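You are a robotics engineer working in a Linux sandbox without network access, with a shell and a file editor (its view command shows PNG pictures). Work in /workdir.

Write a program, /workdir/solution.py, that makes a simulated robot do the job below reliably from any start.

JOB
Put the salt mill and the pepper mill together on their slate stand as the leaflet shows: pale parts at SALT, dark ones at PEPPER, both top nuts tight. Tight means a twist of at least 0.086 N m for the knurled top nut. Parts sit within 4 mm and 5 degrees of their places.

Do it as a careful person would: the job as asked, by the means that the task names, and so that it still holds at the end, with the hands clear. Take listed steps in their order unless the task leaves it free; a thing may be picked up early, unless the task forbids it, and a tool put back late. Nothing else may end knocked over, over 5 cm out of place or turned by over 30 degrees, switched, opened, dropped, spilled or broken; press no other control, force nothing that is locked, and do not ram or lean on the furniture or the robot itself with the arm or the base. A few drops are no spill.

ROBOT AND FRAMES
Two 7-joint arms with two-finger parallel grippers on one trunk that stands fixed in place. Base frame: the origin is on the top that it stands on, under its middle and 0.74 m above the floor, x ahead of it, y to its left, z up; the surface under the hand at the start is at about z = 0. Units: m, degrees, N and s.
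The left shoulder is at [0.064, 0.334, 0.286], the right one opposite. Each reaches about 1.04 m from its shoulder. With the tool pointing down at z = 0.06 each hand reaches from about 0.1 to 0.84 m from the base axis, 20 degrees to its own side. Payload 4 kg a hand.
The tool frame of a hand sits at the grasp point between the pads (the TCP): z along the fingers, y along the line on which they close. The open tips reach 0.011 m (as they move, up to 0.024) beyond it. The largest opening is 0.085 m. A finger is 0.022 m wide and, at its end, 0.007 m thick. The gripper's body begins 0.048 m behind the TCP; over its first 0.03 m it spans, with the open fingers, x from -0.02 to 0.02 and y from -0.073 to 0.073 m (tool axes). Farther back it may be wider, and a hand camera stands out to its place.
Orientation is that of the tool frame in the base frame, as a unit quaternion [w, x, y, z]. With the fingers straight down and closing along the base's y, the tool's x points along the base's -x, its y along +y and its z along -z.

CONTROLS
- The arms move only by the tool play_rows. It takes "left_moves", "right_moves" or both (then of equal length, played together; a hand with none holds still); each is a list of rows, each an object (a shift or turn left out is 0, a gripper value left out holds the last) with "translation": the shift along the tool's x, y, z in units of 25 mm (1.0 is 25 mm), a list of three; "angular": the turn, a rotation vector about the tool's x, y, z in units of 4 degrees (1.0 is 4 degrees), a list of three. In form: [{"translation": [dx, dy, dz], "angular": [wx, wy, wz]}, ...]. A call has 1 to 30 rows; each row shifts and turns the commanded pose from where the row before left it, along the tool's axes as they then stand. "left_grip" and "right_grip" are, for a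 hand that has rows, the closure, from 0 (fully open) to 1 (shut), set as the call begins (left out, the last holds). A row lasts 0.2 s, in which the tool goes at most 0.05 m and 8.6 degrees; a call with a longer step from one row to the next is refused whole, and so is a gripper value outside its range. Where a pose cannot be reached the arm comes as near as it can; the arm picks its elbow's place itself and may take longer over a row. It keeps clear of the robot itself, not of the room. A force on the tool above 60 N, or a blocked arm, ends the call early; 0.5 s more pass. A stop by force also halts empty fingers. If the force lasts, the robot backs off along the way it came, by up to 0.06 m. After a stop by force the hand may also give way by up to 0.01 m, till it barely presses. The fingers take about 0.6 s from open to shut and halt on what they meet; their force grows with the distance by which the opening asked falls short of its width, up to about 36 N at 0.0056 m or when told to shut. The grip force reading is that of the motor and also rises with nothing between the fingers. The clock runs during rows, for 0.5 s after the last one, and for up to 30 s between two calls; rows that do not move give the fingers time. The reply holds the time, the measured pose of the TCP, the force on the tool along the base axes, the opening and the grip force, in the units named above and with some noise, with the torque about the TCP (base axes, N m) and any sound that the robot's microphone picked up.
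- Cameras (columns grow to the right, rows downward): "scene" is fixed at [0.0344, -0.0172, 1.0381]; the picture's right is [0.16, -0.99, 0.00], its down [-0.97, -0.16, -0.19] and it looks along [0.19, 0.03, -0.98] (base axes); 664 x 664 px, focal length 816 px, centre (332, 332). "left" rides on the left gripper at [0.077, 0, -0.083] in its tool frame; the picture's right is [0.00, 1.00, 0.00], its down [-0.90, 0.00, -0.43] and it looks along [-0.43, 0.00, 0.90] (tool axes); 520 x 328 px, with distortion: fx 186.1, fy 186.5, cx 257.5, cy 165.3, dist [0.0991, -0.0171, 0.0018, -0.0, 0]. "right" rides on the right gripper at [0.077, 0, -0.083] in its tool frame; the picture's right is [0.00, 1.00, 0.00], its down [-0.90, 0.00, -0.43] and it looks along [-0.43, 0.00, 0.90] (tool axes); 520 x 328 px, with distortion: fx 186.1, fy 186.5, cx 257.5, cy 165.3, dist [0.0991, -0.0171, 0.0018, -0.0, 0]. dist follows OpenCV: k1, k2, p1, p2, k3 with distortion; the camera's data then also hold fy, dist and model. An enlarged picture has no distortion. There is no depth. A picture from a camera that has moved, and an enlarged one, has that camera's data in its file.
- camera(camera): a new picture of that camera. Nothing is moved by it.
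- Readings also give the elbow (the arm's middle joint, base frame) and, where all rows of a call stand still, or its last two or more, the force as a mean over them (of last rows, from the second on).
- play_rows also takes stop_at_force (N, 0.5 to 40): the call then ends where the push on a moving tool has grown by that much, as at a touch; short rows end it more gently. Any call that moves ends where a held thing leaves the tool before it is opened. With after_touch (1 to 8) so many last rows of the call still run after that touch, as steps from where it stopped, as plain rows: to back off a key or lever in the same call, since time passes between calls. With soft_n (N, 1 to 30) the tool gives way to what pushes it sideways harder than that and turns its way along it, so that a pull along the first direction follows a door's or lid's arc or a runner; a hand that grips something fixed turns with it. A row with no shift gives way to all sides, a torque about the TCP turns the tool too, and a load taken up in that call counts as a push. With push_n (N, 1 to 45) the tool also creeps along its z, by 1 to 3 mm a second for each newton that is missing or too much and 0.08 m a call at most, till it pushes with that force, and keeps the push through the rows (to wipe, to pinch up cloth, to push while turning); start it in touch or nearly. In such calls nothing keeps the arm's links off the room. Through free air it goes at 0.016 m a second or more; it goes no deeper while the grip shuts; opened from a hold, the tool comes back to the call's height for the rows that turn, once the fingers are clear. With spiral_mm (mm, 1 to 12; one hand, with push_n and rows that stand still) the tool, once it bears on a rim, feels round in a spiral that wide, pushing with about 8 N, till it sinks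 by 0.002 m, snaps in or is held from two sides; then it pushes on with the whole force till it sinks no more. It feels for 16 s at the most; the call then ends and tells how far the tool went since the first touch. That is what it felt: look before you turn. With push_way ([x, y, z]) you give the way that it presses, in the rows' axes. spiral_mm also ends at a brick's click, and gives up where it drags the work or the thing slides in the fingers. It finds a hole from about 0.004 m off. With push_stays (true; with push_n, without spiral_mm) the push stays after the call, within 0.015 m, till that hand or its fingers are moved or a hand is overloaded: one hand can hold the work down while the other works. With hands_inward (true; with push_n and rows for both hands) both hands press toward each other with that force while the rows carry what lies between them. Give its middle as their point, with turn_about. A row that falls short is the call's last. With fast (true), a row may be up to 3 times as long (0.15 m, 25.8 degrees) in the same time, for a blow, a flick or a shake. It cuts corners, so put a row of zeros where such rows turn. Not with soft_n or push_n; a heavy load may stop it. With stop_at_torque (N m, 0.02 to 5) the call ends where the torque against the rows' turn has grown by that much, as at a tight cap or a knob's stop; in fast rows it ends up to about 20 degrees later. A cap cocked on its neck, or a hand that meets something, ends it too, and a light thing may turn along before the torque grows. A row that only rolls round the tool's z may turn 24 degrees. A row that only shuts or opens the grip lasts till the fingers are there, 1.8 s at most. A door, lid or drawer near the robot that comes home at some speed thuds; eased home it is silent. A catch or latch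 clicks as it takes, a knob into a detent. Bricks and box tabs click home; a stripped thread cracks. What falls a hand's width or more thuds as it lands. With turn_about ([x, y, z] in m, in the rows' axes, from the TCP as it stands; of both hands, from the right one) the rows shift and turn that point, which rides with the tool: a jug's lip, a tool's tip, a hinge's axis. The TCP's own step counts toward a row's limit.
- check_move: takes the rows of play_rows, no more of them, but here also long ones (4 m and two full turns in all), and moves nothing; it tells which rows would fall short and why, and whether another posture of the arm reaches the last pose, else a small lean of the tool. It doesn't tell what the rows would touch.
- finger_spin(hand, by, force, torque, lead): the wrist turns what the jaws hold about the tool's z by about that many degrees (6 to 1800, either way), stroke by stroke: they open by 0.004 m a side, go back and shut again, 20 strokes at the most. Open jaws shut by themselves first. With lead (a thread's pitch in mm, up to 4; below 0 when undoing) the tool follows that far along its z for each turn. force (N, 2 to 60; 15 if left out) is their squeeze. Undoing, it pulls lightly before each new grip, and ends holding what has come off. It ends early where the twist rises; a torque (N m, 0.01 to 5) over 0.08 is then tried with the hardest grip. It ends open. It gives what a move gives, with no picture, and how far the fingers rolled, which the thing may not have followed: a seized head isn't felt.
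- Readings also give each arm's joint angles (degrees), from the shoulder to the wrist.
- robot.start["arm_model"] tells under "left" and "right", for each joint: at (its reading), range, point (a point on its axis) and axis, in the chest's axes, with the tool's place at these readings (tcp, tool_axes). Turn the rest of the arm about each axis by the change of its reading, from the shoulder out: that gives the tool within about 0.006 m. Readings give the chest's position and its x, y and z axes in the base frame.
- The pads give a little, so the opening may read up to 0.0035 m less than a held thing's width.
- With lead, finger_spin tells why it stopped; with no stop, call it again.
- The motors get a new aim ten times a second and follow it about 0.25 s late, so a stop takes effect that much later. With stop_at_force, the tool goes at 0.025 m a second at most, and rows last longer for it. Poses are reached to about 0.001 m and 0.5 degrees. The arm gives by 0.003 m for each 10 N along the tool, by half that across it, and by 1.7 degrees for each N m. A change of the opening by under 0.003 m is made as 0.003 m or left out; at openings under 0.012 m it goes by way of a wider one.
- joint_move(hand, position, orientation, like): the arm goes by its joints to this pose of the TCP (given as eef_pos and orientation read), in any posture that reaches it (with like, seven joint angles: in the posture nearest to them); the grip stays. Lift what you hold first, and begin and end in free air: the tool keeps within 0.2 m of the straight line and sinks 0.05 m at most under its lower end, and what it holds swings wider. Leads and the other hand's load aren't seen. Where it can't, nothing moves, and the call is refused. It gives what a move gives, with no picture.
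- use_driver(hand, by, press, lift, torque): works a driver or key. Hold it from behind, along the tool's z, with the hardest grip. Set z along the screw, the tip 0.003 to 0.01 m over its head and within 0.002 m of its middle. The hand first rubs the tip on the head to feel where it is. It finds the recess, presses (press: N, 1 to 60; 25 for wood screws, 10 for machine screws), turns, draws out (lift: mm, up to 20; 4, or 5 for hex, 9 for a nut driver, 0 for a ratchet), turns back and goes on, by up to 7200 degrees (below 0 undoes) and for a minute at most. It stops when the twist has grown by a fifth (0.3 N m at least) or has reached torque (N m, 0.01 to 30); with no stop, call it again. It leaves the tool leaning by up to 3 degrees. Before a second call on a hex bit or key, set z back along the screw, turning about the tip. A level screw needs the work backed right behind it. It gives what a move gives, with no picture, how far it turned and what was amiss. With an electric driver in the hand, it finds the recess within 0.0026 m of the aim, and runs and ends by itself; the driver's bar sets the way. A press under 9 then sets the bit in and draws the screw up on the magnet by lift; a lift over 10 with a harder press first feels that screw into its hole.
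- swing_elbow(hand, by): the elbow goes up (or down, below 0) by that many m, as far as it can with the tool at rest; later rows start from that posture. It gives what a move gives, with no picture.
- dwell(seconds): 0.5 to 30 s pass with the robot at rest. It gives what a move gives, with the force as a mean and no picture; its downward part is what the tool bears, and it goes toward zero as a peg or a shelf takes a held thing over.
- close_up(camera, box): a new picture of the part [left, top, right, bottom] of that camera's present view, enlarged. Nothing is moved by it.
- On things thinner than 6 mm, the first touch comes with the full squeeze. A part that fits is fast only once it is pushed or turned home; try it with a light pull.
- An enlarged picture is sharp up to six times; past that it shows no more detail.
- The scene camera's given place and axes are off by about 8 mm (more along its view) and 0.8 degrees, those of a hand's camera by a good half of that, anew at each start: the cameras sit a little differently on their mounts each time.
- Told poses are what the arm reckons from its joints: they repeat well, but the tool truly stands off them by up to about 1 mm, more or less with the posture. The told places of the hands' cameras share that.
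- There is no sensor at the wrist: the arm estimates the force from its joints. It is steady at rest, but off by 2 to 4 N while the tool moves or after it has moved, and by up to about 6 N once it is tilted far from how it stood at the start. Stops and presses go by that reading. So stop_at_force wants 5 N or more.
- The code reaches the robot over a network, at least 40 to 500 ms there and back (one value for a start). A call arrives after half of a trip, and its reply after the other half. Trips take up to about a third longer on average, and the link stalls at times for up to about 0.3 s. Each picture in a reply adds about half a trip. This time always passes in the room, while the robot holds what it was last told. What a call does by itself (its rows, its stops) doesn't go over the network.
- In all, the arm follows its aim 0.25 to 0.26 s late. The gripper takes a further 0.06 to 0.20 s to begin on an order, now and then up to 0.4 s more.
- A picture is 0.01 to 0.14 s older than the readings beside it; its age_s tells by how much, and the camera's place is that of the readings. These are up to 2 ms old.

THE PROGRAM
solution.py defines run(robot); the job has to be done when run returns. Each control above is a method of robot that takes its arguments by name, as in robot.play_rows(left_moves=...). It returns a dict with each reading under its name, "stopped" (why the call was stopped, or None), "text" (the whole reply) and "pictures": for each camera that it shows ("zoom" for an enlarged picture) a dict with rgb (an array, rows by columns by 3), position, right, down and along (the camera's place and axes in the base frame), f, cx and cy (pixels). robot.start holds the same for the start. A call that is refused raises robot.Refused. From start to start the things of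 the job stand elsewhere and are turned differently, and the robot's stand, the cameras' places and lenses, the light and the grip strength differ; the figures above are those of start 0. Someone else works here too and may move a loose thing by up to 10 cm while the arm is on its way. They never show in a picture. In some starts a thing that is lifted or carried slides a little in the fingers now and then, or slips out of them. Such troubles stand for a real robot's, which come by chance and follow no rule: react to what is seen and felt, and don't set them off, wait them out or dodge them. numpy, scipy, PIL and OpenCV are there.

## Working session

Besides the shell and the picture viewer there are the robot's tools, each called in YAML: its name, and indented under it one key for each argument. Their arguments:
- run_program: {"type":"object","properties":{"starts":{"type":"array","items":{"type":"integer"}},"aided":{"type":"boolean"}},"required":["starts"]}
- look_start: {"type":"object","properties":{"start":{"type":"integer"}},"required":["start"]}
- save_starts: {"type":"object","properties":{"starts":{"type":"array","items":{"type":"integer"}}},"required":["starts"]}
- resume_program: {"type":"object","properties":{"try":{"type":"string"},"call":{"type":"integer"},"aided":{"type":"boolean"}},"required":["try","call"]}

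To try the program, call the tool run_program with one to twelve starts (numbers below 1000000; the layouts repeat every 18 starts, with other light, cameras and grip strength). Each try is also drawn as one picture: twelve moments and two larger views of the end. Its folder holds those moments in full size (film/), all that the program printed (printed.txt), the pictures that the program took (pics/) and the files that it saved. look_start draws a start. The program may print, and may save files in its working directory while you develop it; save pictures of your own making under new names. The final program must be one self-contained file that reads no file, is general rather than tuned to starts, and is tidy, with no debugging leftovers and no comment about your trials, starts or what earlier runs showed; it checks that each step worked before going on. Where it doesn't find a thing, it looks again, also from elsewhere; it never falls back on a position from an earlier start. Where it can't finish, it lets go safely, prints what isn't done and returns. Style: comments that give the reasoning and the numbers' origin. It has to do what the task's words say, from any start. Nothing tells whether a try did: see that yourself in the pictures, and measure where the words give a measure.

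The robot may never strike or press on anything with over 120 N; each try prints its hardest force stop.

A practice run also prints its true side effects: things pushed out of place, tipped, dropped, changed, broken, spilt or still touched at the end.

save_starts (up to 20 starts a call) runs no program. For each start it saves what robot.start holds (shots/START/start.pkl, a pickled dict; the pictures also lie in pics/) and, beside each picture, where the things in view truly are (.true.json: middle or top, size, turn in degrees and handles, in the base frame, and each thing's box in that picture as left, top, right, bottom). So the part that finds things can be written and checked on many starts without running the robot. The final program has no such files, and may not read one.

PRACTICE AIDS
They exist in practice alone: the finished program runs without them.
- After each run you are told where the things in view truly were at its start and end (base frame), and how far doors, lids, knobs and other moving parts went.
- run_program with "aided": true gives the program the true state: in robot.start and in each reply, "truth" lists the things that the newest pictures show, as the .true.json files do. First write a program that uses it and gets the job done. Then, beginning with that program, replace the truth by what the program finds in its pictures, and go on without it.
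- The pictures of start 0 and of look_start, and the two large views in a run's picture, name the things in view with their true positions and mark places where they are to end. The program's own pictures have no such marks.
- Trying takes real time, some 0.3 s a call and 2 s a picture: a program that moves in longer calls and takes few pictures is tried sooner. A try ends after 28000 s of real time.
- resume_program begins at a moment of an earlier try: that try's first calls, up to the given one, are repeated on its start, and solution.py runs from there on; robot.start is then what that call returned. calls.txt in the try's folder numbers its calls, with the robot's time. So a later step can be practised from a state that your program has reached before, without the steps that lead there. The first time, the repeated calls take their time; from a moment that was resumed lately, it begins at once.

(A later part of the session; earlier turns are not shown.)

```bash
cd /workdir/dev; cat src/10_geom.py src/20_arm.py src/30_space.py
```

```text
import contextlib
import copy
import functools
import itertools

import cv2
import numpy as np
from scipy.optimize import least_squares
from scipy.spatial.transform import Rotation

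# Lengths are in metres. Angles are in degrees, except inside rotation vectors.
UP = np.array([0.0, 0.0, 1.0])
HANDS = ("left", "right")
OTHER = {"left": "right", "right": "left"}


class Trouble(Exception):
    """A step did not work; the caller looks again and retries, or gives up."""


class NoWay(Trouble):
    """A move was not begun, since no free way was found."""


def unit(v):
    v = np.asarray(v, float)
    return v / np.maximum(np.linalg.norm(v, axis=-1, keepdims=True), 1e-12)


def length(v):
    return np.linalg.norm(v, axis=-1)


def turn(vector):
    return Rotation.from_rotvec(vector).as_matrix()


def turn_between(start, end):
    """Rotation vector, in the base frame, that takes one frame to the other."""
    return Rotation.from_matrix(end @ np.swapaxes(start, -1, -2)).as_rotvec()


def angle_between(a, b):
    return np.degrees(np.arccos(np.clip(np.sum(unit(a) * unit(b), -1), -1, 1)))


def wrap(angle, period=360.0):
    return (angle + period / 2) % period - period / 2


def heading(yaw):
    yaw = np.radians(yaw)
    return np.stack([np.cos(yaw), np.sin(yaw), np.zeros_like(yaw)], -1)


def azimuth(v):
    return np.degrees(np.arctan2(v[..., 1], v[..., 0]))


def frame_about(axis):
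    """A frame whose z is the given axis and whose y is level."""
    axis = unit(axis)
    y = heading(azimuth(axis) + 90)
    return np.column_stack([np.cross(y, axis), y, axis])


def tool_frame(yaw, lean=0.0):
    """Fingers down and closing level; the camera's side faces `yaw` and the wrist leans that way by `lean`."""
    yaw, lean = np.broadcast_arrays(np.asarray(yaw, float), np.radians(lean))
    side, cos, sin = heading(yaw), np.cos(lean)[..., None], np.sin(lean)[..., None]
    x, z = cos * side - sin * UP, -cos * UP - sin * side
    return np.stack([x, np.cross(z, x), z], -1)


def about_axis(axis, angle):
    """Rotation matrices about one unit axis for an array of angles in radians."""
    k = np.cross(np.eye(3), axis)
    angle = np.asarray(angle)[..., None, None]
    return np.eye(3) + np.sin(angle) * k + (1 - np.cos(angle)) * (k @ k)


class Pose:
    """Where a thing is: the origin of its own frame (the middle of its underside) and that frame."""

    def __init__(self, origin, frame=np.eye(3)):
        self.origin, self.frame = np.array(origin, float), frame
        self.axis = frame[:, 2]

    def place(self, points):
        return self.origin + points @ self.frame.T

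    def local(self, points):
        return (points - self.origin) @ self.frame

    def at(self, height):
        return self.origin + height * self.axis

    def moved(self, shift=np.zeros(3), twist=np.zeros(3), pivot=0.0):
        """Shifted, and turned about the point of its axis at the height `pivot`."""
        frame = turn(twist) @ self.frame
        return Pose(self.at(pivot) + shift - pivot * frame[:, 2], frame)

    def carrying(self, other):
        return Pose(self.place(other.origin), self.frame @ other.frame)

    def seeing(self, other):
        return Pose(self.local(other.origin), self.frame.T @ other.frame)

    def inverse(self):
        return self.seeing(Pose(np.zeros(3)))

    def raised(self, height):
        return Pose(self.origin + height * UP, self.frame)

    def spun(self, angle):
        """Turned about its own axis."""
        return Pose(self.origin, self.frame @ turn(np.radians(angle) * UP))


def steps(start, goal, step):
    """Poses along the straight way to the goal, at most `step` and 6 degrees apart."""
    shift, twist = goal.origin - start.origin, turn_between(start.frame, goal.frame)
    count = int(max(1, np.ceil(length(shift) / step), np.ceil(np.degrees(length(twist)) / 6)))
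    return [start.moved(shift * i / count, twist * i / count) for i in range(1, count + 1)]


def polyline(corners, step):
    return [pose for start, goal in zip(corners, corners[1:]) for pose in steps(start, goal, step)]


def stacked(poses):
    return np.array([pose.origin for pose in poses]), np.array([pose.frame for pose in poses])


# ---------------------------------------------------------------- the arms

MARGIN = 12                 # joint_move may pick another posture than the one asked for if that is nearer to a limit
SPARE = np.array([1, 1, 1, 0.25, 1, 1, 1])      # the elbow has few degrees to spare, so a quarter of any margin will do


class Arm:
    """Kinematics of one arm, from the model that the robot gives at the start. Works on batches."""

    def __init__(self, start, hand):
        model, chest = start["arm_model"][hand], np.array(start["chest axes"]).T
        self.low, self.high = np.array(model["range"]).T
        self.zero = np.array(model["at"])
        self.points = np.array(model["point"]) @ chest.T + start["chest position"]
        self.axes = unit(np.array(model["axis"]) @ chest.T)
        self.tcp = chest @ model["tcp"] + start["chest position"]
        self.frame = Rotation.from_matrix(chest @ np.array(model["tool_axes"]).T).as_matrix()
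        # At zero readings the arm stands straight up, with its axes along z and y by turns.
        self.tcp, self.frame, self.points, self.axes = (a[0] for a in self.forward(np.zeros(7)))
        self.zero = np.zeros(7)
        self.signs = np.sign(self.axes[np.arange(7), [2, 1, 2, 1, 2, 1, 2]])
        self.shoulder = np.append(self.points[0, :2], self.points[1, 2])
        self.upper, self.fore, self.last = np.diff(np.append(self.points[1::2, 2], self.tcp[2]))

    def forward(self, q):
        """TCP, tool frame, and a point and the direction of each joint's axis."""
        q = np.radians(np.atleast_2d(q) - self.zero)
        frame, shift = np.tile(np.eye(3), (len(q), 1, 1)), np.zeros((len(q), 3))
        points, axes = [], []
        for i in range(7):
            points.append(frame @ self.points[i] + shift)
            axes.append(frame @ self.axes[i])
            frame = frame @ about_axis(self.axes[i], q[:, i])
            shift = points[-1] - frame @ self.points[i]
        return frame @ self.tcp + shift, frame @ self.frame, np.stack(points, 1), np.stack(axes, 1)

    def track(self, q, tcp, frame, steps=3):
        """The nearest joint angles that bring the tool to the pose, and by how much they miss it."""
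        q = np.array(np.atleast_2d(q), float)
        for step in range(steps + 1):
            at, held, points, axes = self.forward(q)
            error = np.concatenate([tcp - at, 0.3 * turn_between(held, frame)], 1)
            if step == steps:
                return q, length(error)
            jacobian = np.concatenate([np.cross(axes, at[:, None] - points), 0.3 * axes], 2)
            normal = np.swapaxes(jacobian, 1, 2) @ jacobian + 1e-5 * np.eye(6)
            change = np.degrees(jacobian @ np.linalg.solve(normal, error[..., None]))[..., 0]
            q += change / np.maximum(1, np.abs(change).max(1, keepdims=True) / 20)

    def inverse(self, tcp, frame, swivels):
        """The postures for each pose and elbow swivel (0: elbow up), with the index of their pose.

        The wrist is always bent the same way, since straightening it to bend it the other way takes much room.
        """
        index, swivel, flip = (
            a.ravel() for a in np.meshgrid(np.arange(len(tcp)), np.radians(swivels), [1, -1], indexing="ij"))
        tcp, frame = tcp[index], frame[index]
        reach = tcp - self.last * frame[:, :, 2] - self.shoulder
        span, along = length(reach), unit(reach)
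        cos = np.clip((self.upper ** 2 + span ** 2 - self.fore ** 2) / (2 * self.upper * span), -1, 1)[:, None]
        top = unit(UP - along * along[:, 2:])
        out = top * np.cos(swivel)[:, None] + np.cross(along, top) * np.sin(swivel)[:, None]
        upper = cos * along + np.sqrt(1 - cos ** 2) * out
        fore = unit(reach - self.upper * upper)
        hinge = np.cross(out, along)
        shoulder, elbow = (np.stack([np.cross(hinge, z), hinge, z], -1) for z in (upper, fore))
        wrist = np.swapaxes(elbow, 1, 2) @ frame @ self.frame.T

        def zyz(m, flip):
            return [np.arctan2(flip * m[:, 1, 2], flip * m[:, 0, 2]), flip * np.arccos(np.clip(m[:, 2, 2], -1, 1)),
                    np.arctan2(flip * m[:, 2, 1], -flip * m[:, 2, 0])]

        bend = np.radians(angle_between(upper, fore))
        q = np.degrees(np.stack(zyz(shoulder, flip) + [bend] + zyz(wrist, self.signs[5]), 1)) * self.signs
        keep = self.slack(q) > 0
        if not keep.any():
            return q[keep], index[keep]
        q, miss = self.track(q[keep], tcp[keep], frame[keep])
        good = (miss < 0.001) & (self.slack(q) > 0)
        return q[good], index[keep][good]

    def usual(self, q):
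        """Whether the elbow is up and the hand not behind the trunk; joint_move shuns other postures."""
        tcp, _, points, _ = self.forward(q)
        elbow, along = points[:, 3] - self.shoulder, unit(points[:, 5] - self.shoulder)
        return (np.sum(elbow * (UP - along * along[:, 2:]), 1) > 0) & (tcp[:, 0] > -0.15)

    def slack(self, q):
        """Degrees left to the nearest joint limit."""
        return (np.minimum(q - self.low, self.high - q) / SPARE).min(-1)


# ---------------------------------------------------------------- free space

FULL_OPENING = 0.085


def fingertip(opening):
    """How far the tips reach past the TCP: they swing on 57 mm links, from 11 mm open to 24 mm shut."""
    return np.sqrt(0.0572 ** 2 - (opening / 2 - 0.0055) ** 2) - 0.033


def hand_balls(opening):
    """The hand as rows of (x, y, z, radius) in the tool frame, as the other hand's camera measures it."""
    tip, pad = fingertip(opening), opening / 2
    share = opening / FULL_OPENING
    knuckle, crank = np.array([pad + 0.021, tip - 0.053]), np.array([0.052 + 0.008 * share, -0.067 - 0.024 * share])
    half = [(x, pad + y, tip - z, 0) for x in (-0.011, 0, 0.011) for y in (0, 0.007) for z in (0, 0.012, 0.025)]
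    half += [(x, pad + 0.007, tip - z, 0.007) for x in (-0.004, 0.004) for z in (0.013, 0.024, 0.035)]
    half += [(x, *(knuckle + s * (crank - knuckle)), 0.011) for x in (-0.009, 0.009) for s in (0, 0.33, 0.67, 1)]
    half += [(0, 0.011, -0.068, 0.021), (0, 0.026, -0.085, 0.022)]                  # palm
    half += [(-0.044, 0.009, z, 0.016) for z in (-0.099, -0.117)]                   # block opposite the camera
    half += [(0.082, 0.005, -0.103, 0.021), (0.062, 0.024, -0.158, 0.029)]          # camera, wrist module
    middle = [(0, 0, z, 0.04) for z in (-0.125, -0.16, -0.195, -0.23, -0.265)]      # body and wrist
    middle += [(0.05, 0, -0.12, 0.012), (0.062, 0, -0.158, 0.029)]
    return np.array(half + [(x, -y, z, r) for x, y, z, r in half] + middle, float)


def link_balls(points):
    """Centres and radii of balls that cover upper arm and forearm, with 8 mm for the arm model's error."""
    shoulder, elbow, wrist = points[:, 1:2], points[:, 3:4], points[:, 5:6]
    share = np.linspace(0, 1, 7)[1:, None]
    centres = np.concatenate([shoulder + share * (elbow - shoulder), elbow + share * (wrist - elbow)], 1)
    return centres, np.array([62, 56, 56, 56, 62, 72, 62, 54, 50, 50, 54, 62]) / 1000


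class Solid:
    """An obstacle: a box (three half sizes) or a cylinder (radius, half height), grown by `skin`."""

    def __init__(self, centre, half=(0, 0), frame=np.eye(3), skin=0.0):
        self.centre, self.half, self.frame, self.skin = np.array(centre, float), np.array(half), frame, skin

    @classmethod
    def rod(cls, start, end, radius):
        start, end = np.asarray(start, float), np.asarray(end, float)
        return cls((start + end) / 2, (0, length(end - start) / 2), frame_about(end - start), radius)

    def distance(self, points):
        x, y, z = np.abs(self.frame.T @ (points - self.centre).reshape(-1, 3).T)
        over = np.array([x, y, z] if len(self.half) == 3 else [np.sqrt(x * x + y * y), z]) - self.half[:, None]
        outside = np.sqrt(np.square(np.maximum(over, 0)).sum(0))
        return (outside + np.minimum(over.max(0), 0) - self.skin).reshape(points.shape[:-1])

    def corners(self):
        around = heading(np.arange(45, 405, 90.0)) * 2 ** 0.5 if len(self.half) == 3 else heading(np.arange(0, 360, 30.0))
        return self.centre + (np.vstack([around - UP, around + UP]) * self.half[[0, -2, -1]]) @ self.frame.T


# The trunk as the cameras show it: a drum, a bracket across it, and a mast that leans back.
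TRUNK = [Solid((0, 0, 0.028), (0.05, 0.028)), Solid((0, 0, 0.07), (0.036, 0.03)),
         Solid((-0.018, 0, 0.1), (0.091, 0.027, 0.012)), Solid.rod((0, 0, 0.11), (-0.23, 0, 1.1), 0.025)]


def column(arm):
    return [Solid.rod(arm.shoulder * [1, 1, 0], arm.shoulder, 0.05), Solid(arm.shoulder, skin=0.065)]


def gap(solids, centres, radii):
    """For each set of balls, the smallest distance to any of the solids."""
    smallest = np.full(len(centres), np.inf)
    low, high = centres.min((0, 1), initial=9), centres.max((0, 1), initial=-9)
    for solid in solids:
        apart = length(np.clip(solid.centre, low, high) - solid.centre) - length(solid.half) - solid.skin
        if apart < 0.12:
            smallest = np.minimum(smallest, (solid.distance(centres) - radii).min(1))
    return smallest


class Space:
    """Tells how much room one arm has among the solids, with its fingers at one opening and a load in them."""

    def __init__(self, arm, solids, opening, load=()):
        self.arm, self.solids = arm, solids
        self.balls = np.vstack([hand_balls(opening), np.reshape(load, (-1, 4))])
        self.column = column(arm)

    def placed(self, tcp, frame):
        return tcp[:, None] + self.balls[:, :3] @ np.swapaxes(frame, 1, 2)

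    def hand_room(self, tcp, frame, close=False):
        """Room round the hand alone. For `close` work the table does not count as long as it is not touched."""
        centres, radii = self.placed(tcp, frame), self.balls[:, 3]
        height = (centres[..., 2] - radii).min(1, initial=1)
        return np.minimum(gap(self.solids + self.column, centres, radii), height + close * (height > 0.0005))

    def way_room(self, tcps, frames, drop, below):
        """Room for the hand at the poses and, in the space `below`, on the way `drop` straight down; 0 if too little."""
        room = self.hand_room(tcps, frames)
        room[room < 0.008] = 0
        for depth in np.arange(drop, 0, -0.012):
            left = room > 0.004
            room[left] = np.minimum(room[left], below.hand_room(tcps[left] - depth * UP, frames[left], close=True))
        return room * (room > 0.004)

    def link_room(self, q):
        """Room round the links, and between the hand and its own upper arm."""
        tcp, frame, points, _ = self.arm.forward(q)
        centres, radii = link_balls(points)
        room = np.minimum(gap(self.solids, centres, radii), (centres[..., 2] - radii).min(1))
        big = self.balls[:, 3] > 0.015
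        hand = self.placed(tcp, frame)[:, big, None]
        own = (length(hand - centres[:, None, :4]) - radii[:4] - self.balls[big, 3, None]).min((1, 2))
        return np.minimum(np.minimum(room, own), gap(self.column, centres[:, -2:], radii[-2:]))

    def room(self, q):
        tcp, frame, _, _ = self.arm.forward(q)
        return np.minimum(self.hand_room(tcp, frame), self.link_room(q))

    def follow(self, q, tcps, frames):
        """Postures along a straight move. The robot's rows take the least joint motion, as `track` does."""
        postures, fine = [], np.ones(len(q), bool)
        for tcp, frame in zip(tcps, frames):
            before = q
            q, miss = self.arm.track(q, tcp, frame, 2)
            fine &= (miss < 0.001) & (self.arm.slack(q) > 6) & (np.abs(q - before).max(1) < 25)
            fine &= self.link_room(q) > 0.004
            postures.append(q)
        return np.array(postures), fine

    def route(self, start, goal, ceiling, attempts):
        """Joint waypoints from start to goal (two random trees, then shortcuts), or None."""
        ends = self.room(np.array([start, goal]))

        def free(a, b):
            q = a + np.linspace(0, 1, int(np.abs(b - a).max() / 1.5) + 2)[:, None] * (b - a)
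            away = np.abs(q[:, None] - [start, goal]).max(2)
            if self.arm.forward(q)[0][:, 2].max() > ceiling or not (self.arm.usual(q) | (away.min(1) < 30)).all():
                return False
            # 2 cm of room on the way, tapering to what the two ends have.
            return (self.room(q) >= np.minimum(0.02, (ends - 0.002 + 0.0006 * away).min(1))).all()

        if free(start, goal):
            return [goal]
        random = np.random.default_rng(0)
        trees = [([start], [None]), ([goal], [None])]
        for attempt in range(attempts):
            aim = start + random.random() * (goal - start) + random.normal(0, 8 + attempt / 12, 7)
            aim = np.clip(aim, self.arm.low + MARGIN * SPARE, self.arm.high - MARGIN * SPARE)
            joined = 0
            for nodes, parents in trees[::1 if attempt % 2 else -1]:
                near = int(np.argmin(length(np.array(nodes) - aim)))
                if not joined:
                    aim = nodes[near] + (aim - nodes[near]) * min(1, 45 / length(aim - nodes[near]))
                if not free(nodes[near], aim):
                    break
                nodes.append(aim)
                parents.append(near)
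                joined += 1
            if joined == 2:
                halves = []
                for nodes, parents in trees:
                    chain, at = [], len(nodes) - 1
                    while at is not None:
                        chain.append(nodes[at])
                        at = parents[at]
                    halves.append(chain)
                path, short = halves[0][::-1] + halves[1][1:], []
                while len(path) > 1:
                    path = path[next(i for i in range(len(path) - 1, 0, -1) if i == 1 or free(path[0], path[i])):]
                    short.append(path[0])
                return short
        return None
```

```bash
cd /workdir/dev; cat src/40_body.py src/50_shapes.py
```

```text
# ---------------------------------------------------------------- the robot's controls

class Body:
    """The robot's calls in terms of poses in the base frame."""

    def __init__(self, robot):
        self.robot, self.now = robot, robot.start
        self.arms = {hand: Arm(robot.start, hand) for hand in HANDS}
        # Rows go on from the commanded pose, which the robot does not tell, so it is kept here.
        self.aim = {hand: self.pose(hand) for hand in HANDS}

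    def pose(self, hand):
        w, x, y, z = self.now[hand + "_orientation"]
        return Pose(self.now[hand + "_eef_pos"], Rotation.from_quat([x, y, z, w]).as_matrix())

    def joints(self, hand):
        return np.array(self.now[hand + "_joint angles"])

    def opening(self, hand):
        return self.now[hand + "_opening"]

    def force(self, hand):
        return np.array(self.now[hand + "_contact_force"])

    def call(self, hand, control, aim=None, /, **arguments):
        """One moving call; returns why it stopped early, or None."""
        try:
            self.now = getattr(self.robot, control)(**arguments)
        except self.robot.Refused as why:
            raise Trouble(f"{control} was refused: {why}")
        self.aim[hand] = self.pose(hand) if aim is None or self.now["stopped"] else aim
        return self.now["stopped"]

    @staticmethod
    def insist(stop):
        """For moves through free air, which nothing should have stopped."""
        if stop:
            raise Trouble(stop)

    def play(self, hand, rows, aim=None, closure=None, **options):
        if closure is not None:
            options[hand + "_grip"] = float(np.clip(closure, 0, 1))
        return self.call(hand, "play_rows", aim, **{hand + "_moves": rows}, **options)

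    def glide(self, hand, poses, rest=0, **options):
        """One row to each of the poses, then `rest` rows that stand still."""
        poses, rows = [self.aim[hand]] + list(poses), []
        for before, after in zip(poses, poses[1:]):
            step = before.seeing(after)
            rows.append({"translation": (step.origin / 0.025).tolist(),
                         "angular": (Rotation.from_matrix(step.frame).as_rotvec(degrees=True) / 4).tolist()})
        rows += [{}] * rest
        for first in range(0, len(rows), 30):
            stop = self.play(hand, rows[first:first + 30], poses[min(first + 30, len(poses) - 1)], **options)
            if stop:
                return stop
        return None

    def line(self, hand, goal, step=0.02, **options):
        return self.glide(hand, steps(self.aim[hand], goal, step), **options)

    def hop(self, hand, q, goal):
        x, y, z, w = Rotation.from_matrix(goal.frame).as_quat().tolist()
        return self.call(hand, "joint_move", goal, hand=hand, position=goal.origin.tolist(), orientation=[w, x, y, z],
                         like=q.tolist())

    def grip(self, hand, opening):
        return self.play(hand, [{}], self.aim[hand], closure=1 - opening / FULL_OPENING)

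    def solids(self, hand):
        """Where that arm and its hand are now."""
        tool, opening = self.pose(hand), self.opening(hand)
        centres, radii = link_balls(self.arms[hand].forward(self.joints(hand))[2])
        pads = [Solid(tool.place([0, side * (opening / 2 + 0.0035), fingertip(opening) - 0.019]), (0.011, 0.0035, 0.019),
                      tool.frame) for side in (1, -1)]
        return (column(self.arms[hand]) + pads + [Solid(centre, skin=radius) for centre, radius in zip(centres[0], radii)]
                + [Solid(tool.place(ball[:3]), skin=ball[3]) for ball in hand_balls(opening) if ball[3] > 0.01])


# ---------------------------------------------------------------- what the things look like

class Turned:
    """A round part, given by its section: (radius, height) in mm, up the outside and back down the inside."""

    def __init__(self, name, section, bulk, grips, seat, tilt=180):
        self.name = name
        self.section = np.array(section) / 1000
        self.bulk = np.array(bulk) / 1000           # (radius, bottom, top) of cylinders that cover the part
        self.grips = np.array(grips) / 1000         # bands to hold it by: (from, to, lowest height for the pads)
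        self.seat = seat / 1000                     # height of its underside over the table in the finished mill
        self.tilt = tilt                            # the largest tilt at which it needs to be looked for
        self.radius, self.height = self.section.max(0)
        self.extent = max(self.radius, self.height / 2)
        sides = unit(np.roll(self.section, -1, 0) - self.section)
        self.normals = sides[:, ::-1] * [1, -1]
        self.sharp = np.sum(sides * np.roll(sides, 1, 0), 1) < 0.6
        self.filled = np.zeros((700, 700), np.uint8)                                 # 0.25 mm cells
        cv2.fillPoly(self.filled, [np.round(self.section * 4000).astype(np.int32) + [0, 8]], 1)
        self.filled = cv2.erode(self.filled, np.ones((3, 3), np.uint8))

    def width(self, grip):
        outside = self.section[1:np.argmax(self.section[:, 1]) + 1]
        return 2 * np.interp(np.linspace(grip[0], grip[1], 9), outside[:, 1], outside[:, 0]).max()

    def lowest(self, pose):
        """Height of the part's lowest point. The spindle's foot, which is not in its section, counts as 17 mm wide."""
        return pose.origin[2] + (np.vstack([self.section, (0.0085, 0)]) @ [-length(pose.axis[:2]), pose.axis[2]]).min()

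    def resting(self, tilt, yaw=0.0):
        """The pose in which it lies on the table with its middle over the origin and its top toward `yaw`."""
        frame = turn(np.radians(yaw) * UP) @ turn([0, np.radians(tilt), 0])
        pose = Pose(-self.height / 2 * frame[:, 2], frame)
        return pose.raised(-self.lowest(pose))

    def solids(self, pose):
        return [Solid(pose.at((low + high) / 2), (radius, (high - low) / 2), pose.frame) for radius, low, high in self.bulk]

    def balls(self, pose):
        """The part as rows of (x, y, z, radius)."""
        rows = []
        for radius, low, high in self.bulk:
            inset = min(radius, high - low) / 2
            heights = np.linspace(low + inset, high - inset, int((high - low) / max(radius, 0.008)) + 1)
            rows += [(*pose.at(height), radius) for height in heights]
        return np.array(rows)

    def unhidden(self, points, eye):
        reaches = np.geomspace(0.0008, self.height + 2 * self.radius, 36)[:, None, None]
        on_ray = points + reaches * unit(eye - points)
        column = np.minimum(length(on_ray[..., :2]) * 4000 + 0.5, 699).astype(int)
        return ~self.filled[np.clip(on_ray[..., 2] * 4000 + 8.5, 0, 699).astype(int), column].any(0)

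    def contour(self, eye, spacing):
        """Points and directions of the edges seen from `eye`, all in the part's own frame."""
        away, facing = max(length(eye[:2]), 1e-6), np.arctan2(eye[1], eye[0])
        points, tangents = [], []
        for i, (radius, height) in enumerate(self.section):
            count = max(10, int(2 * np.pi * radius / spacing))
            angle = (np.arange(count) + 0.5) * 2 * np.pi / count
            front = [n[0] * (away * np.cos(angle) - radius) + n[1] * (eye[2] - height) > 0
                     for n in self.normals[[i - 1, i]]]
            angle = facing + angle[((front[0] != front[1]) | (front[0] & self.sharp[i])) & (radius > 0)]
            points.append(np.stack([radius * np.cos(angle), radius * np.sin(angle), height + 0 * angle], 1))
            tangents.append(np.stack([-np.sin(angle), np.cos(angle), 0 * angle], 1))
            # The two lines along which the next face turns away from the eye.
            outward, upward = self.normals[i]
            cos = (radius - upward * (eye[2] - height) / outward) / away if abs(outward) > 1e-6 else 1
            if abs(cos) < 1:
                ends = self.section[[i, (i + 1) % len(self.section)]]
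                for angle in facing + np.array([1, -1]) * np.arccos(cos):
                    a, b = np.column_stack([ends[:, 0] * np.cos(angle), ends[:, 0] * np.sin(angle), ends[:, 1]])
                    count = int(round(length(np.cross(b - a, unit(eye - a))) / spacing))
                    points.append(a + (np.arange(count)[:, None] + 0.5) / max(count, 1) * (b - a))
                    tangents.append(np.tile(unit(b - a), (count, 1)))
        points, tangents = np.vstack(points), np.vstack(tangents)
        seen = self.unhidden(points, eye)
        return points[seen], tangents[seen]

    def surface(self, eye):
        """Points on faces that look toward the eye, for reading the part's colour."""
        share, angle = np.array([0.3, 0.7])[:, None, None], heading(np.arange(0, 360, 15.0))
        sides = np.roll(self.section, -1, 0) - self.section
        wide = length(sides) > 0.003
        spots = (self.section + share * sides)[:, wide].reshape(-1, 1, 2)
        normals = np.tile(self.normals[wide], (2, 1))[:, None]
        points, normals = ((a[..., :1] * angle + a[..., 1:] * UP).reshape(-1, 3) for a in (spots, normals))
        return points[(np.sum(normals * unit(eye - points), 1) > 0.55) & self.unhidden(points, eye)]


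class Drawn:
    """A slab (half length, half width, height), known by closed lines on it that show from above; all in mm."""

    def __init__(self, name, size, loops):
        self.name, self.size = name, np.array(size) / 1000
        self.radius, self.height = self.size[1:]
        self.lines = np.concatenate([np.stack([loop, np.roll(loop, -1, 0)], 1) for loop in loops]) / 1000

    def solids(self, pose):
        # 4 mm lower than it is, so that fingers may come as close to its top as to the table.
        return [Solid(pose.at(-0.004), self.size, pose.frame)]

    def contour(self, eye, spacing):
        return along_lines(self.lines, spacing)


def along_lines(lines, spacing):
    counts = np.maximum(1, length(lines[:, 1] - lines[:, 0]) / spacing).astype(int)
    share = np.concatenate([(np.arange(count) + 0.5) / count for count in counts])[:, None]
    start, end = np.repeat(lines, counts, 0).transpose(1, 0, 2)
    return start + share * (end - start), unit(end - start)


def rectangle(x, y, z, half_x, half_y):
    return np.array([(x + a * half_x, y + b * half_y, z) for a, b in ((1, 1), (-1, 1), (-1, -1), (1, -1))])


def circle(x, y, z, radius):
    return np.array([x, y, z]) + radius * heading(np.arange(0, 360, 7.5))


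# The sections were measured with the hand cameras, from several sides.
SPINDLE = Turned("spindle", [(0, 7), (16.2, 7), (16.2, 10), (11.2, 10), (11, 14.2), (4.3, 24.3), (2.9, 24.3), (2.9, 137),
                             (2.2, 137.7), (0, 137.7)],
                 bulk=[(10.3, 0, 7), (16.5, 7, 10), (11.5, 10, 24), (3, 24, 138)],
                 grips=[(92, 128, 90), (57, 93, 55), (30, 66, 28)], seat=28.5, tilt=96)
RING = Turned("grinding ring", [(12.4, 0), (18.5, 0), (18.5, 13.2), (12.4, 13.2)],
              bulk=[(18.5, 0, 14)], grips=[(0.5, 13, -5)], seat=38.5, tilt=90)
BARREL = Turned("barrel", [(20.5, 0), (27.4, 0), (28.6, 7.3), (28, 20.7), (24.4, 34), (23, 48), (22.8, 62), (24.9, 77),
                           (26.3, 89.7), (26, 91), (13.9, 91), (13.9, 25.8), (20.5, 25.8)],
                bulk=[(28.5, 0, 35), (26.3, 35, 91)], grips=[(84, 91, 75), (44, 70, 40)], seat=26)
PLATE = Turned("drive plate", [(5.5, 0), (13, 0), (13, 4), (18.4, 4), (18.4, 11.8), (3.5, 11.8), (3.5, 2.6)],
               bulk=[(18.5, 0, 12)], grips=[(4, 11.8, 4.8)], seat=113)
HEAD = Turned("head", [(21.5, 0), (25, 0), (27.9, 8.6), (28.2, 18.9), (26.1, 28.7), (20, 35.8), (10, 39.2), (3.7, 39.2),
                       (3.7, 10), (7, 7), (21.5, 7)],
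              bulk=[(28.2, 0, 30), (25, 30, 39)], grips=[(9, 21, 4)], seat=117.5)
NUT = Turned("top nut", [(4.3, 0), (8.8, 0), (10, 1.3), (10, 11.2), (8, 15.2), (4, 16.7), (0, 17), (0, 12), (3.3, 12),
                         (3.3, 1)], bulk=[(10, 0, 17)], grips=[(1.3, 11.2, 2.5)], seat=157.5)
PARTS = (SPINDLE, RING, BARREL, PLATE, HEAD, NUT)        # in the leaflet's order
SHADED = (RING, BARREL, HEAD)                            # these come as a pale and a dark one
TIP, SOCKET_RIM = SPINDLE.seat + SPINDLE.height, 0.035
THREAD = 0.0056                                          # how far above its seat the nut rests before it is turned
# The stand's x points from the labels to the sockets.
SOCKETS = np.array([[0.0075, 0.0551, 0], [0.0075, -0.0551, 0]])
LABELS = np.array([[-0.0353, 0.0551, 0.0263], [-0.0353, -0.0551, 0.0263]])
MILLS = ("salt", "pepper")
STAND = Drawn("stand", (50, 100, 26), [loop for y in (55.1, -55.1) for loop in (
    circle(7.5, y, 35, 17.6), rectangle(7.5, y, 35, 7.6, 7.6), rectangle(-35.3, y, 26.3, 11.3, 30.1))])
BLOCK = Drawn("block", (30, 65, 17), [rectangle(0, 0, 17, 30, 65)] + [rectangle(0, y, 17, 7.6, 7.6) for y in (35, -35)])
# Of the leaflet, which leans back by 20 degrees, only the lowest 8 cm show from above. Its origin is on its foot.
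LEAFLET = Drawn("leaflet", (0, 210, 265), [np.array([(29, 210, 80), (0, 210, 0), (0, -210, 0), (29, -210, 80),
                                                     (0, -210, 0), (0, 210, 0)])])
```

```bash
cd /workdir/dev; cat src/60_vision.py src/65_scan.py
```

```text
# ---------------------------------------------------------------- pictures

FINE = 16           # slopes are kept as whole numbers, in sixteenths of the picture's grain


def told_pose(picture):
    axes = np.column_stack([picture["right"], picture["down"], picture["along"]])
    return Pose(picture["position"], Rotation.from_matrix(axes).as_matrix())


def mounted(told, error):
    """A camera's true pose from its told one and the error of its mount (shift and turn in its own axes)."""
    return told.carrying(Pose(error[:3], turn(error[3:])))


def tones(rgb):
    """Logarithms make contrast the same in light and shade; the two colour ratios ignore shadows altogether."""
    red, green, blue = np.moveaxis(np.log(rgb.astype(np.float32) + 12), -1, 0)
    return np.stack([(red + 2 * green + blue) / 4, red - green, green - blue], -1)


class View:
    """An enlarged picture (these have no distortion) with its camera."""

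    def __init__(self, picture, told, error, target):
        self.told, self.camera = told, mounted(told, error)
        self.distance = max(self.camera.local(target)[2], 0.05)
        # The told centre counts from the picture's corner, pixel indices from the first pixel's middle.
        self.focal, self.centre = picture["f"], np.array([picture["cx"], picture["cy"]]) - 0.5
        self.size = np.array(picture["rgb"].shape[1::-1])
        self.screen = np.full(self.size[::-1], np.inf, np.float32)      # depth of what is known to block the view
        self.rgb = picture["rgb"]
        smooth = cv2.GaussianBlur(tones(self.rgb), (0, 0), 0.9)
        slopes = [cv2.Sobel(smooth, cv2.CV_32F, *way) / 8 for way in ((1, 0), (0, 1))]
        grain = np.maximum(np.median(np.hypot(*slopes), (0, 1)), 0.002)
        self.slopes = [np.rint(FINE * slope / grain).astype(np.int16) for slope in slopes]
        self.maps = {}                  # kept by `edge_maps`, and shared with the view's copies

    def project(self, points, camera=None):
        seen = (camera or self.camera).local(points)
        return self.centre + self.focal * seen[..., :2] / np.maximum(seen[..., 2:], 1e-3)

    def scale(self, point):
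        """Pixels a metre at that point."""
        return self.focal / max(self.camera.local(point)[2], 0.02)

    def behind(self, solids):
        """The same view, knowing that these solids hide what lies beyond them."""
        view = copy.copy(self)
        view.screen = np.full_like(self.screen, np.inf)
        rim = heading(np.arange(0, 360, 30.0)) @ self.camera.frame.T
        for solid in sorted(solids, key=lambda solid: -self.camera.local(solid.centre)[2]):
            points = (solid.corners()[:, None] + (solid.skin + 0.001) * rim).reshape(-1, 3)
            points = points[self.camera.local(points)[:, 2] > 0.03]
            if len(points):
                hull = cv2.convexHull(np.clip(self.project(points), -2e4, 2e4).astype(np.int32))
                cv2.fillConvexPoly(view.screen, hull, float(self.camera.local(solid.centre)[2]))
        np.minimum(view.screen, self.screen, out=view.screen)
        return view

    def shows(self, points):
        """Which points lie in the picture with nothing known in front of them."""
        pixels = self.project(points)
        inside = ((pixels > 3) & (pixels < self.size - 4)).all(-1)
        column, row = np.moveaxis((pixels * inside[..., None]).astype(int), -1, 0)
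        return inside & (self.camera.local(points)[..., 2] < self.screen[row, column])

    @staticmethod
    def sample(image, pixels):
        pixels = np.asarray(pixels, np.float32)
        return cv2.remap(image, pixels[..., 0], pixels[..., 1], cv2.INTER_LINEAR, borderMode=cv2.BORDER_REPLICATE)

    def brightness(self, points):
        """The logarithm of the brightness at those of the points that show."""
        column, row = np.rint(self.project(points[self.shows(points)])).astype(int).T
        return tones(self.rgb[row, column])[:, 0]

    def normals(self, points, tangents):
        along = unit(self.project(points + 1e-4 * tangents) - self.project(points))
        return along[:, ::-1] * [1, -1]

    def across(self, pixels, normals, reach):
        """Edge strength, in units of the grain, along each normal from -reach to reach pixels."""
        line = pixels[:, None] + np.arange(-reach, reach + 1)[:, None] * normals[:, None]
        right, down = (self.sample(slope, line) / FINE for slope in self.slopes)
        x, y = normals.T[:, :, None, None]
        square, skew = (np.square(a).sum(2) for a in (right * x + down * y, right * y - down * x))
        return np.sqrt(np.maximum(square - 3 * skew, 0))


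def edge_credit(strength):
    """0 for what grain alone gives (up to 2.5), nearing 1 for any clear edge."""
    over = np.maximum(strength - 2.5, 0)
    return over / (over + 2.5)


class Trace:
    """A shape's contour at one pose in one view, and the picture's edges across it."""

    def __init__(self, view, shape, pose, spacing=0.002):
        spacing = max(spacing, 2.5 / view.scale(pose.origin))
        points, tangents = shape.contour(pose.local(view.camera.origin), spacing)
        seen = view.shows(pose.place(points))
        self.view, self.share, self.points = view, seen.mean() if len(seen) else 0, points[seen]
        self.pixels = view.project(pose.place(self.points))
        self.normals = view.normals(pose.place(self.points), tangents[seen] @ pose.frame.T)

    def offsets(self, pose, camera=None):
        """How far, in pixels along its normal, each point lies from here with the thing at another pose."""
        return np.sum((self.view.project(pose.place(self.points), camera) - self.pixels) * self.normals, 1)

    def ridges(self, reach):
        """Credit for each crest of edge strength along the normals, zero between the crests."""
        strength = self.view.across(self.pixels, self.normals, reach + 1)
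        middle = strength[:, 1:-1]
        return edge_credit(middle) * ((middle >= strength[:, :-2]) & (middle > strength[:, 2:])), strength

    def nearest_edges(self, reach=4):
        """For each point the offset of the likeliest edge, to a fraction of a pixel, and its credit."""
        credit, strength = self.ridges(reach)
        places, rows = np.arange(-reach, reach + 1), np.arange(len(credit))
        best = np.argmax((credit > 0) * strength[:, 1:-1] * np.exp(-np.square(places / (0.6 * reach))), 1)
        before, at, after = (strength[rows, best + k] for k in range(3))
        return places[best] + np.clip((after - before) / (2 * (2 * at - before - after) + 1e-6), -0.5, 0.5), credit[rows, best]


def fit(views, shape, pose, freedoms, pivot=0.0, tries=2500):
    """The pose near `pose` at which the shape's contour lies best on the edges in all views.

    `freedoms` are rows of (shift, turn) that span how far the pose may be off. Returns the pose, the share of the
    visible contour that has an edge under it, and the share of the contour that is visible in the best view.
    """
    freedoms, random = np.array(freedoms, float), np.random.default_rng(0)

    def posed(x):
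        return pose.moved(*np.split(x @ freedoms, 2), pivot)

    def linear(x):
        traces = [Trace(view, shape, posed(x)) for view in views]
        traces = [trace for trace in traces if len(trace.points) >= 8]
        slopes = [np.column_stack([trace.offsets(posed(x + 0.01 * way)) / 0.01 for way in np.eye(len(x))])
                  for trace in traces]
        return traces, slopes

    # First by trial over the whole span, which stray edges cannot trap, in ever smaller spans.
    x, span = np.zeros(len(freedoms)), 1.0
    while True:
        traces, slopes = linear(x)
        if not traces:
            return pose, 0.0, 0.0
        slope = np.vstack(slopes)
        reach = int(min(span * np.abs(slope).sum(1).max(), 90)) + 2
        blur = max(1.0, span * np.sqrt(np.square(slope).sum(1).mean()) / tries ** (1 / len(x)))
        credit = np.vstack([trace.ridges(reach)[0] for trace in traces])
        credit = np.max([np.roll(credit, k, 1) * np.exp(-0.5 * (k / blur) ** 2)
                         for k in range(-int(2 * blur), int(2 * blur) + 1)], 0)
        trials = np.vstack([0 * x, random.uniform(-span, span, (tries, len(x)))])
        columns = np.clip(np.rint(trials @ slope.T).astype(int) + reach, 0, 2 * reach)
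        scores = credit[np.arange(len(credit)), columns].mean(1) - 0.02 * np.square(x + trials).mean(1)
        x, span = x + trials[np.argmax(scores)], span * 0.4
        if blur <= 1.0:
            break
    # Then by least squares on the nearest edges.
    for reach in (4, 3, 3):
        traces, slopes = linear(x)
        if not traces:
            return pose, 0.0, 0.0
        slope = np.vstack(slopes)
        offset, credit = np.hstack([trace.nearest_edges(reach) for trace in traces])
        step = 0 * x
        for _ in range(4):
            weight = credit / (1 + np.square((offset - slope @ step) / 0.8))
            step = np.linalg.solve(slope.T @ (weight[:, None] * slope) + 4 * np.eye(len(x)),
                                   slope.T @ (weight * offset) - 4 * x)
        x = x + step
    # The sections are good to about 0.3 mm, the edges to a pixel.
    allowed = np.hstack([np.full(len(trace.points), 0.9 + 0.0003 * trace.view.scale(pose.origin)) for trace in traces])
    agree = np.minimum(1, 1.5 * credit) * np.exp(-0.5 * np.square((offset - slope @ step) / allowed))
    # Any two lines pass for a thin shaft, so the wide part of a thing must match as well as the whole does.
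    wide = np.hstack([length(trace.points[:, :2]) > shape.radius / 4 for trace in traces])
    match = min(agree.mean(), agree[wide].mean() if wide.sum() > 30 else 1)
    return posed(x), match, max(trace.share for trace in traces)


def shifts(*ways):
    return [np.append(way, np.zeros(3)) for way in ways]


def twists(*ways):
    return [np.append(np.zeros(3), np.radians(way)) for way in ways]


def on_table(reach):
    return shifts([reach, 0, 0], [0, reach, 0])


def anywhere(reach):
    return shifts(*reach * np.eye(3))


def tipped(pose, angle):
    return twists(angle * pose.frame[:, 0], angle * pose.frame[:, 1])


def shade(views, shape, pose):
    """The logarithm of how much brighter the part is than the table round it."""
    shades = []
    for view in views:
        spots = (pose.place(shape.surface(pose.local(view.camera.origin))),
                 pose.origin * [1, 1, 0] + (shape.radius + 0.025) * heading(np.arange(0, 360, 10.0)))
        part, table = map(view.brightness, spots)
        if min(len(part), len(table)) > 10:
            shades.append(np.median(part) - np.median(table))
    return np.median(shades) if shades else 0.0


def foot_scores(view, pose):
    """How well each turn from 0 to 89 degrees of the spindle's square foot explains a view of it from the side.

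    Three upright edges show: both sides, and the nearest corner with its two bevel lines. The faces between are plain.
    """
    eye = pose.local(view.camera.origin)
    toward = unit(eye * [1, 1, 0])
    side, across = np.cross(UP, toward), np.arange(-140, 141) / 1e4
    band = across[:, None] * side + np.linspace(0.002, 0.005, 9)[:, None, None] * UP
    profile = view.sample(tones(view.rgb), view.project(pose.place(band))).mean(0)
    slope = length(np.gradient(cv2.GaussianBlur(profile, (1, 13), 0, sigmaY=2), axis=0))
    credit = slope / (slope + 0.01)
    # The foot is 14 mm square with 0.6 mm bevels: eight corners, 9.4 mm from its middle.
    corners = 0.0094 * heading(np.arange(90.0)[:, None] + (np.arange(45, 360, 90)[:, None] + [-2.6, 2.6]).ravel())
    at = corners @ side / (1 - corners @ toward / length(eye))
    edges = np.column_stack([at.min(1), np.take_along_axis(at, np.argsort(corners @ toward, 1)[:, -2:], 1), at.max(1)])
    faces = edges[:, :1] + np.linspace(0, 1, 60) * (edges[:, 3:] - edges[:, :1])
    plain = np.abs(faces[:, :, None] - edges[:, None]).min(2) > 0.001
    offsets = np.arange(-15, 16)[:, None, None] / 1e4
    scores = np.interp(edges + offsets, across, credit).mean(2) - (np.interp(faces + offsets, across, credit) * plain).max(2) / 2
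    return (scores - 0.1 * np.square(offsets[..., 0] / 0.0015)).max(0)


def calibrate(views, pose, error, doubt):
    """The error of one camera's mount and the stand's pose that best explain that camera's views of the stand.

    `doubt` is how far, in metres, the stand may lie from `pose`. Returns both and the number of views that agree.
    """
    spread = np.repeat([0.008, 0.015, doubt, min(doubt, 0.002), 4 * doubt], [3, 3, 2, 1, 1])
    x, used = np.append(error, np.zeros(4)), []

    def stand(x):
        return pose.moved(x[6:9], x[9] * UP)

    for reach in (0.02, 0.005, 0.002):
        used = []
        for view in views:
            view.camera = mounted(view.told, x[:6])
            seen, match, share = fit([view], STAND, stand(x), anywhere(reach) + twists(200 * reach * UP))
            if match > 0.5 and share > 0.4:
                trace = Trace(view, STAND, seen)
                used.append((trace, *trace.nearest_edges(3)))

        def misses(x):
            return np.concatenate([x / spread] + [(trace.offsets(stand(x), mounted(trace.view.told, x[:6])) - offset) * credit
                                                  for trace, offset, credit in used])

        x = least_squares(misses, x, loss="soft_l1", x_scale=spread).x
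    for view in views:
        view.camera = mounted(view.told, x[:6])
    return x[:6], stand(x), len(used)


# ---------------------------------------------------------------- searching pictures for a shape

@functools.lru_cache(maxsize=None)
def outlines(shape):
    """48 points of the contour and their directions, for an eye in the shape's xz plane at 0, 4 ... 180 degrees off z."""
    table = []
    for angle in np.radians(np.arange(0.1, 181, 4)):
        eye = 0.4 * np.array([np.sin(angle), 0, np.cos(angle)]) + shape.height / 2 * UP
        contour = np.array(shape.contour(eye, 0.001))
        table.append(contour[:, np.linspace(0, contour.shape[1] - 1, 48).astype(int)])
    return np.array(table, np.float32)


def edge_maps(view, step):
    """The view's edges, and for twelve directions how near (in percent) each pixel lies to an edge that runs so."""
    if view.maps.get("step") != step:
        channel = np.argmax(np.hypot(*view.slopes), 2)[..., None]
        right, down = (np.take_along_axis(slope, channel, 2)[..., 0] for slope in view.slopes)
        crest = cv2.Canny(right, down, 3 * FINE, 5 * FINE, L2gradient=True) > 0
        runs = np.degrees(np.arctan2(right, -down))
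        apart = np.array([distance_to(crest & (np.abs(wrap(runs - way, 180)) < 16)) for way in range(0, 180, 15)])
        # Trial poses lie `step` apart, so an edge counts from nearly that far. What clutter alone gives is taken off.
        blur = float(0.6 * step * view.focal / view.distance)
        near = np.exp(-0.5 * np.square(np.minimum(apart / blur, 6)))
        near -= cv2.GaussianBlur(near.mean(0), (0, 0), 4 * blur)
        view.maps.update(step=step, edges=(crest, np.rint(100 * near).astype(np.int8)))
    return view.maps["edges"]


def distance_to(mask):
    return cv2.distanceTransform((~mask).astype(np.uint8), cv2.DIST_L2, 3)


def rate(view, near, shape, origins, frames, stride):
    """For many poses at once: the summed nearness of the outline to edges, and the share of it that shows."""
    camera, table = view.camera, outlines(shape)[:, :, ::stride]
    origins = camera.local(origins).astype(np.float32)
    frames = (camera.frame.T @ frames).astype(np.float32)
    if isinstance(shape, Turned):
        axis = frames[:, :, 2]
        eye = -origins - shape.height / 2 * axis
        side = unit(np.cross(axis, eye))
        frames = np.stack([np.cross(side, axis), side, axis], -1).astype(np.float32)
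        table = table[np.rint(angle_between(axis, eye) / 4).astype(int)]
    else:
        table = table[:1]
    x, y, z = np.moveaxis(frames @ np.swapaxes(table[:, 0], 1, 2) + origins[:, :, None], 1, 0)
    u, v, w = np.moveaxis(frames @ np.swapaxes(table[:, 1], 1, 2), 1, 0)
    z = np.maximum(z, 0.01)
    direction = np.rint(np.arctan2(v * z - y * w, u * z - x * w) * (12 / np.pi)).astype(int) % 12
    column, row = (np.rint(float(middle) + view.focal * a / z).astype(int) for middle, a in zip(view.centre, (x, y)))
    shows = (column >= 0) & (column < view.size[0]) & (row >= 0) & (row < view.size[1])
    column, row = column * shows, row * shows
    shows &= z < view.screen[row, column]
    return (near[direction, row, column] * shows).mean(1) / 100, shows.mean(1)


def scan(views, shape, spots, step, rests, count):
    """The likeliest poses, 2 cm apart at least, among all `rests` put at all `spots`; as pairs of score and pose."""
    middles, inside, busy = spots + rests[0].at(shape.height / 2), [], 0
    maps = [edge_maps(view, step) for view in views]
    for view, (crest, _) in zip(views, maps):
        pixels, depth = view.project(middles), view.camera.local(middles)[:, 2]
        reach, nearest = shape.radius * view.focal / np.maximum(depth, 0.05), np.clip(pixels, 0, view.size - 1).astype(int)
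        inside.append(length(pixels - nearest) < reach)
        # Bare table need not be searched: a thing has edges within its radius in most views that could show it.
        gaps = distance_to(crest & np.isinf(view.screen))[nearest[:, 1], nearest[:, 0]]
        busy = busy + view.shows(middles) * ((gaps < reach + 3) - 0.4)
    worth = np.flatnonzero((busy > 0) | (spots[:, 2] > 0))
    spot, rest = (a.ravel() for a in np.meshgrid(worth, np.arange(len(rests)), indexing="ij"))
    offsets, frames = stacked(rests)
    # A quarter of the outline sorts out most poses; the rest get all of it.
    for stride, keep in ((4, 3000), (1, 1000)):
        credit, share = np.zeros((2, len(spot)))
        for view, (_, near), within in zip(views, maps, inside):
            chosen = np.flatnonzero(within[spot])
            for batch in np.array_split(chosen, len(chosen) // 4000 + 1):
                origins = spots[spot[batch]] + offsets[rest[batch]]
                gain, shows = rate(view, near, shape, origins, frames[rest[batch]], stride)
                credit[batch] += gain
                share[batch] += shows
        scores = credit / (share + 0.5)
        best = np.argsort(-scores)[:keep]
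        spot, rest, scores = spot[best], rest[best], scores[best]
    found = []
    while len(spot) and len(found) < count:
        found.append((scores[0], Pose(spots[spot[0]] + offsets[rest[0]], frames[rest[0]])))
        apart = length(spots[spot] - spots[spot[0]]) > 0.02
        spot, rest, scores = spot[apart], rest[apart], scores[apart]
    return found


def best_first(pairs):
    return sorted(pairs, key=lambda pair: -pair[0])


def likely_poses(views, shape, spots, step, count):
    """A part's likeliest poses at these spots, lying any way, fitted to the views; as pairs of match and pose."""
    # Turning by this angle moves its ends by about two steps.
    angle, found = min(30, np.degrees(2.3 * step / shape.extent)), []
    for tilt in np.linspace(0, shape.tilt, 2 * int(shape.tilt / angle / 2 + 0.8) + 1):
        yaws = np.linspace(0, 360, int(360 / angle * np.sin(np.radians(tilt))) + 1, endpoint=False)
        found += scan(views, shape, spots, step, [shape.resting(tilt, yaw) for yaw in yaws], count)
    fitted = [fit(views, shape, pose, anywhere(1.2 * step) + tipped(pose, 0.7 * angle), shape.height / 2)
              for _, pose in best_first(found)[:4 * count + 3]]
    return best_first((match * min(1, share / 0.5), pose) for pose, match, share in fitted)


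def grid(low, high, step):
    """Points on the table."""
    x, y = np.meshgrid(np.arange(low[0], high[0], step), np.arange(low[1], high[1], step))
    return np.column_stack([x.ravel(), y.ravel(), np.zeros(x.size)])
```

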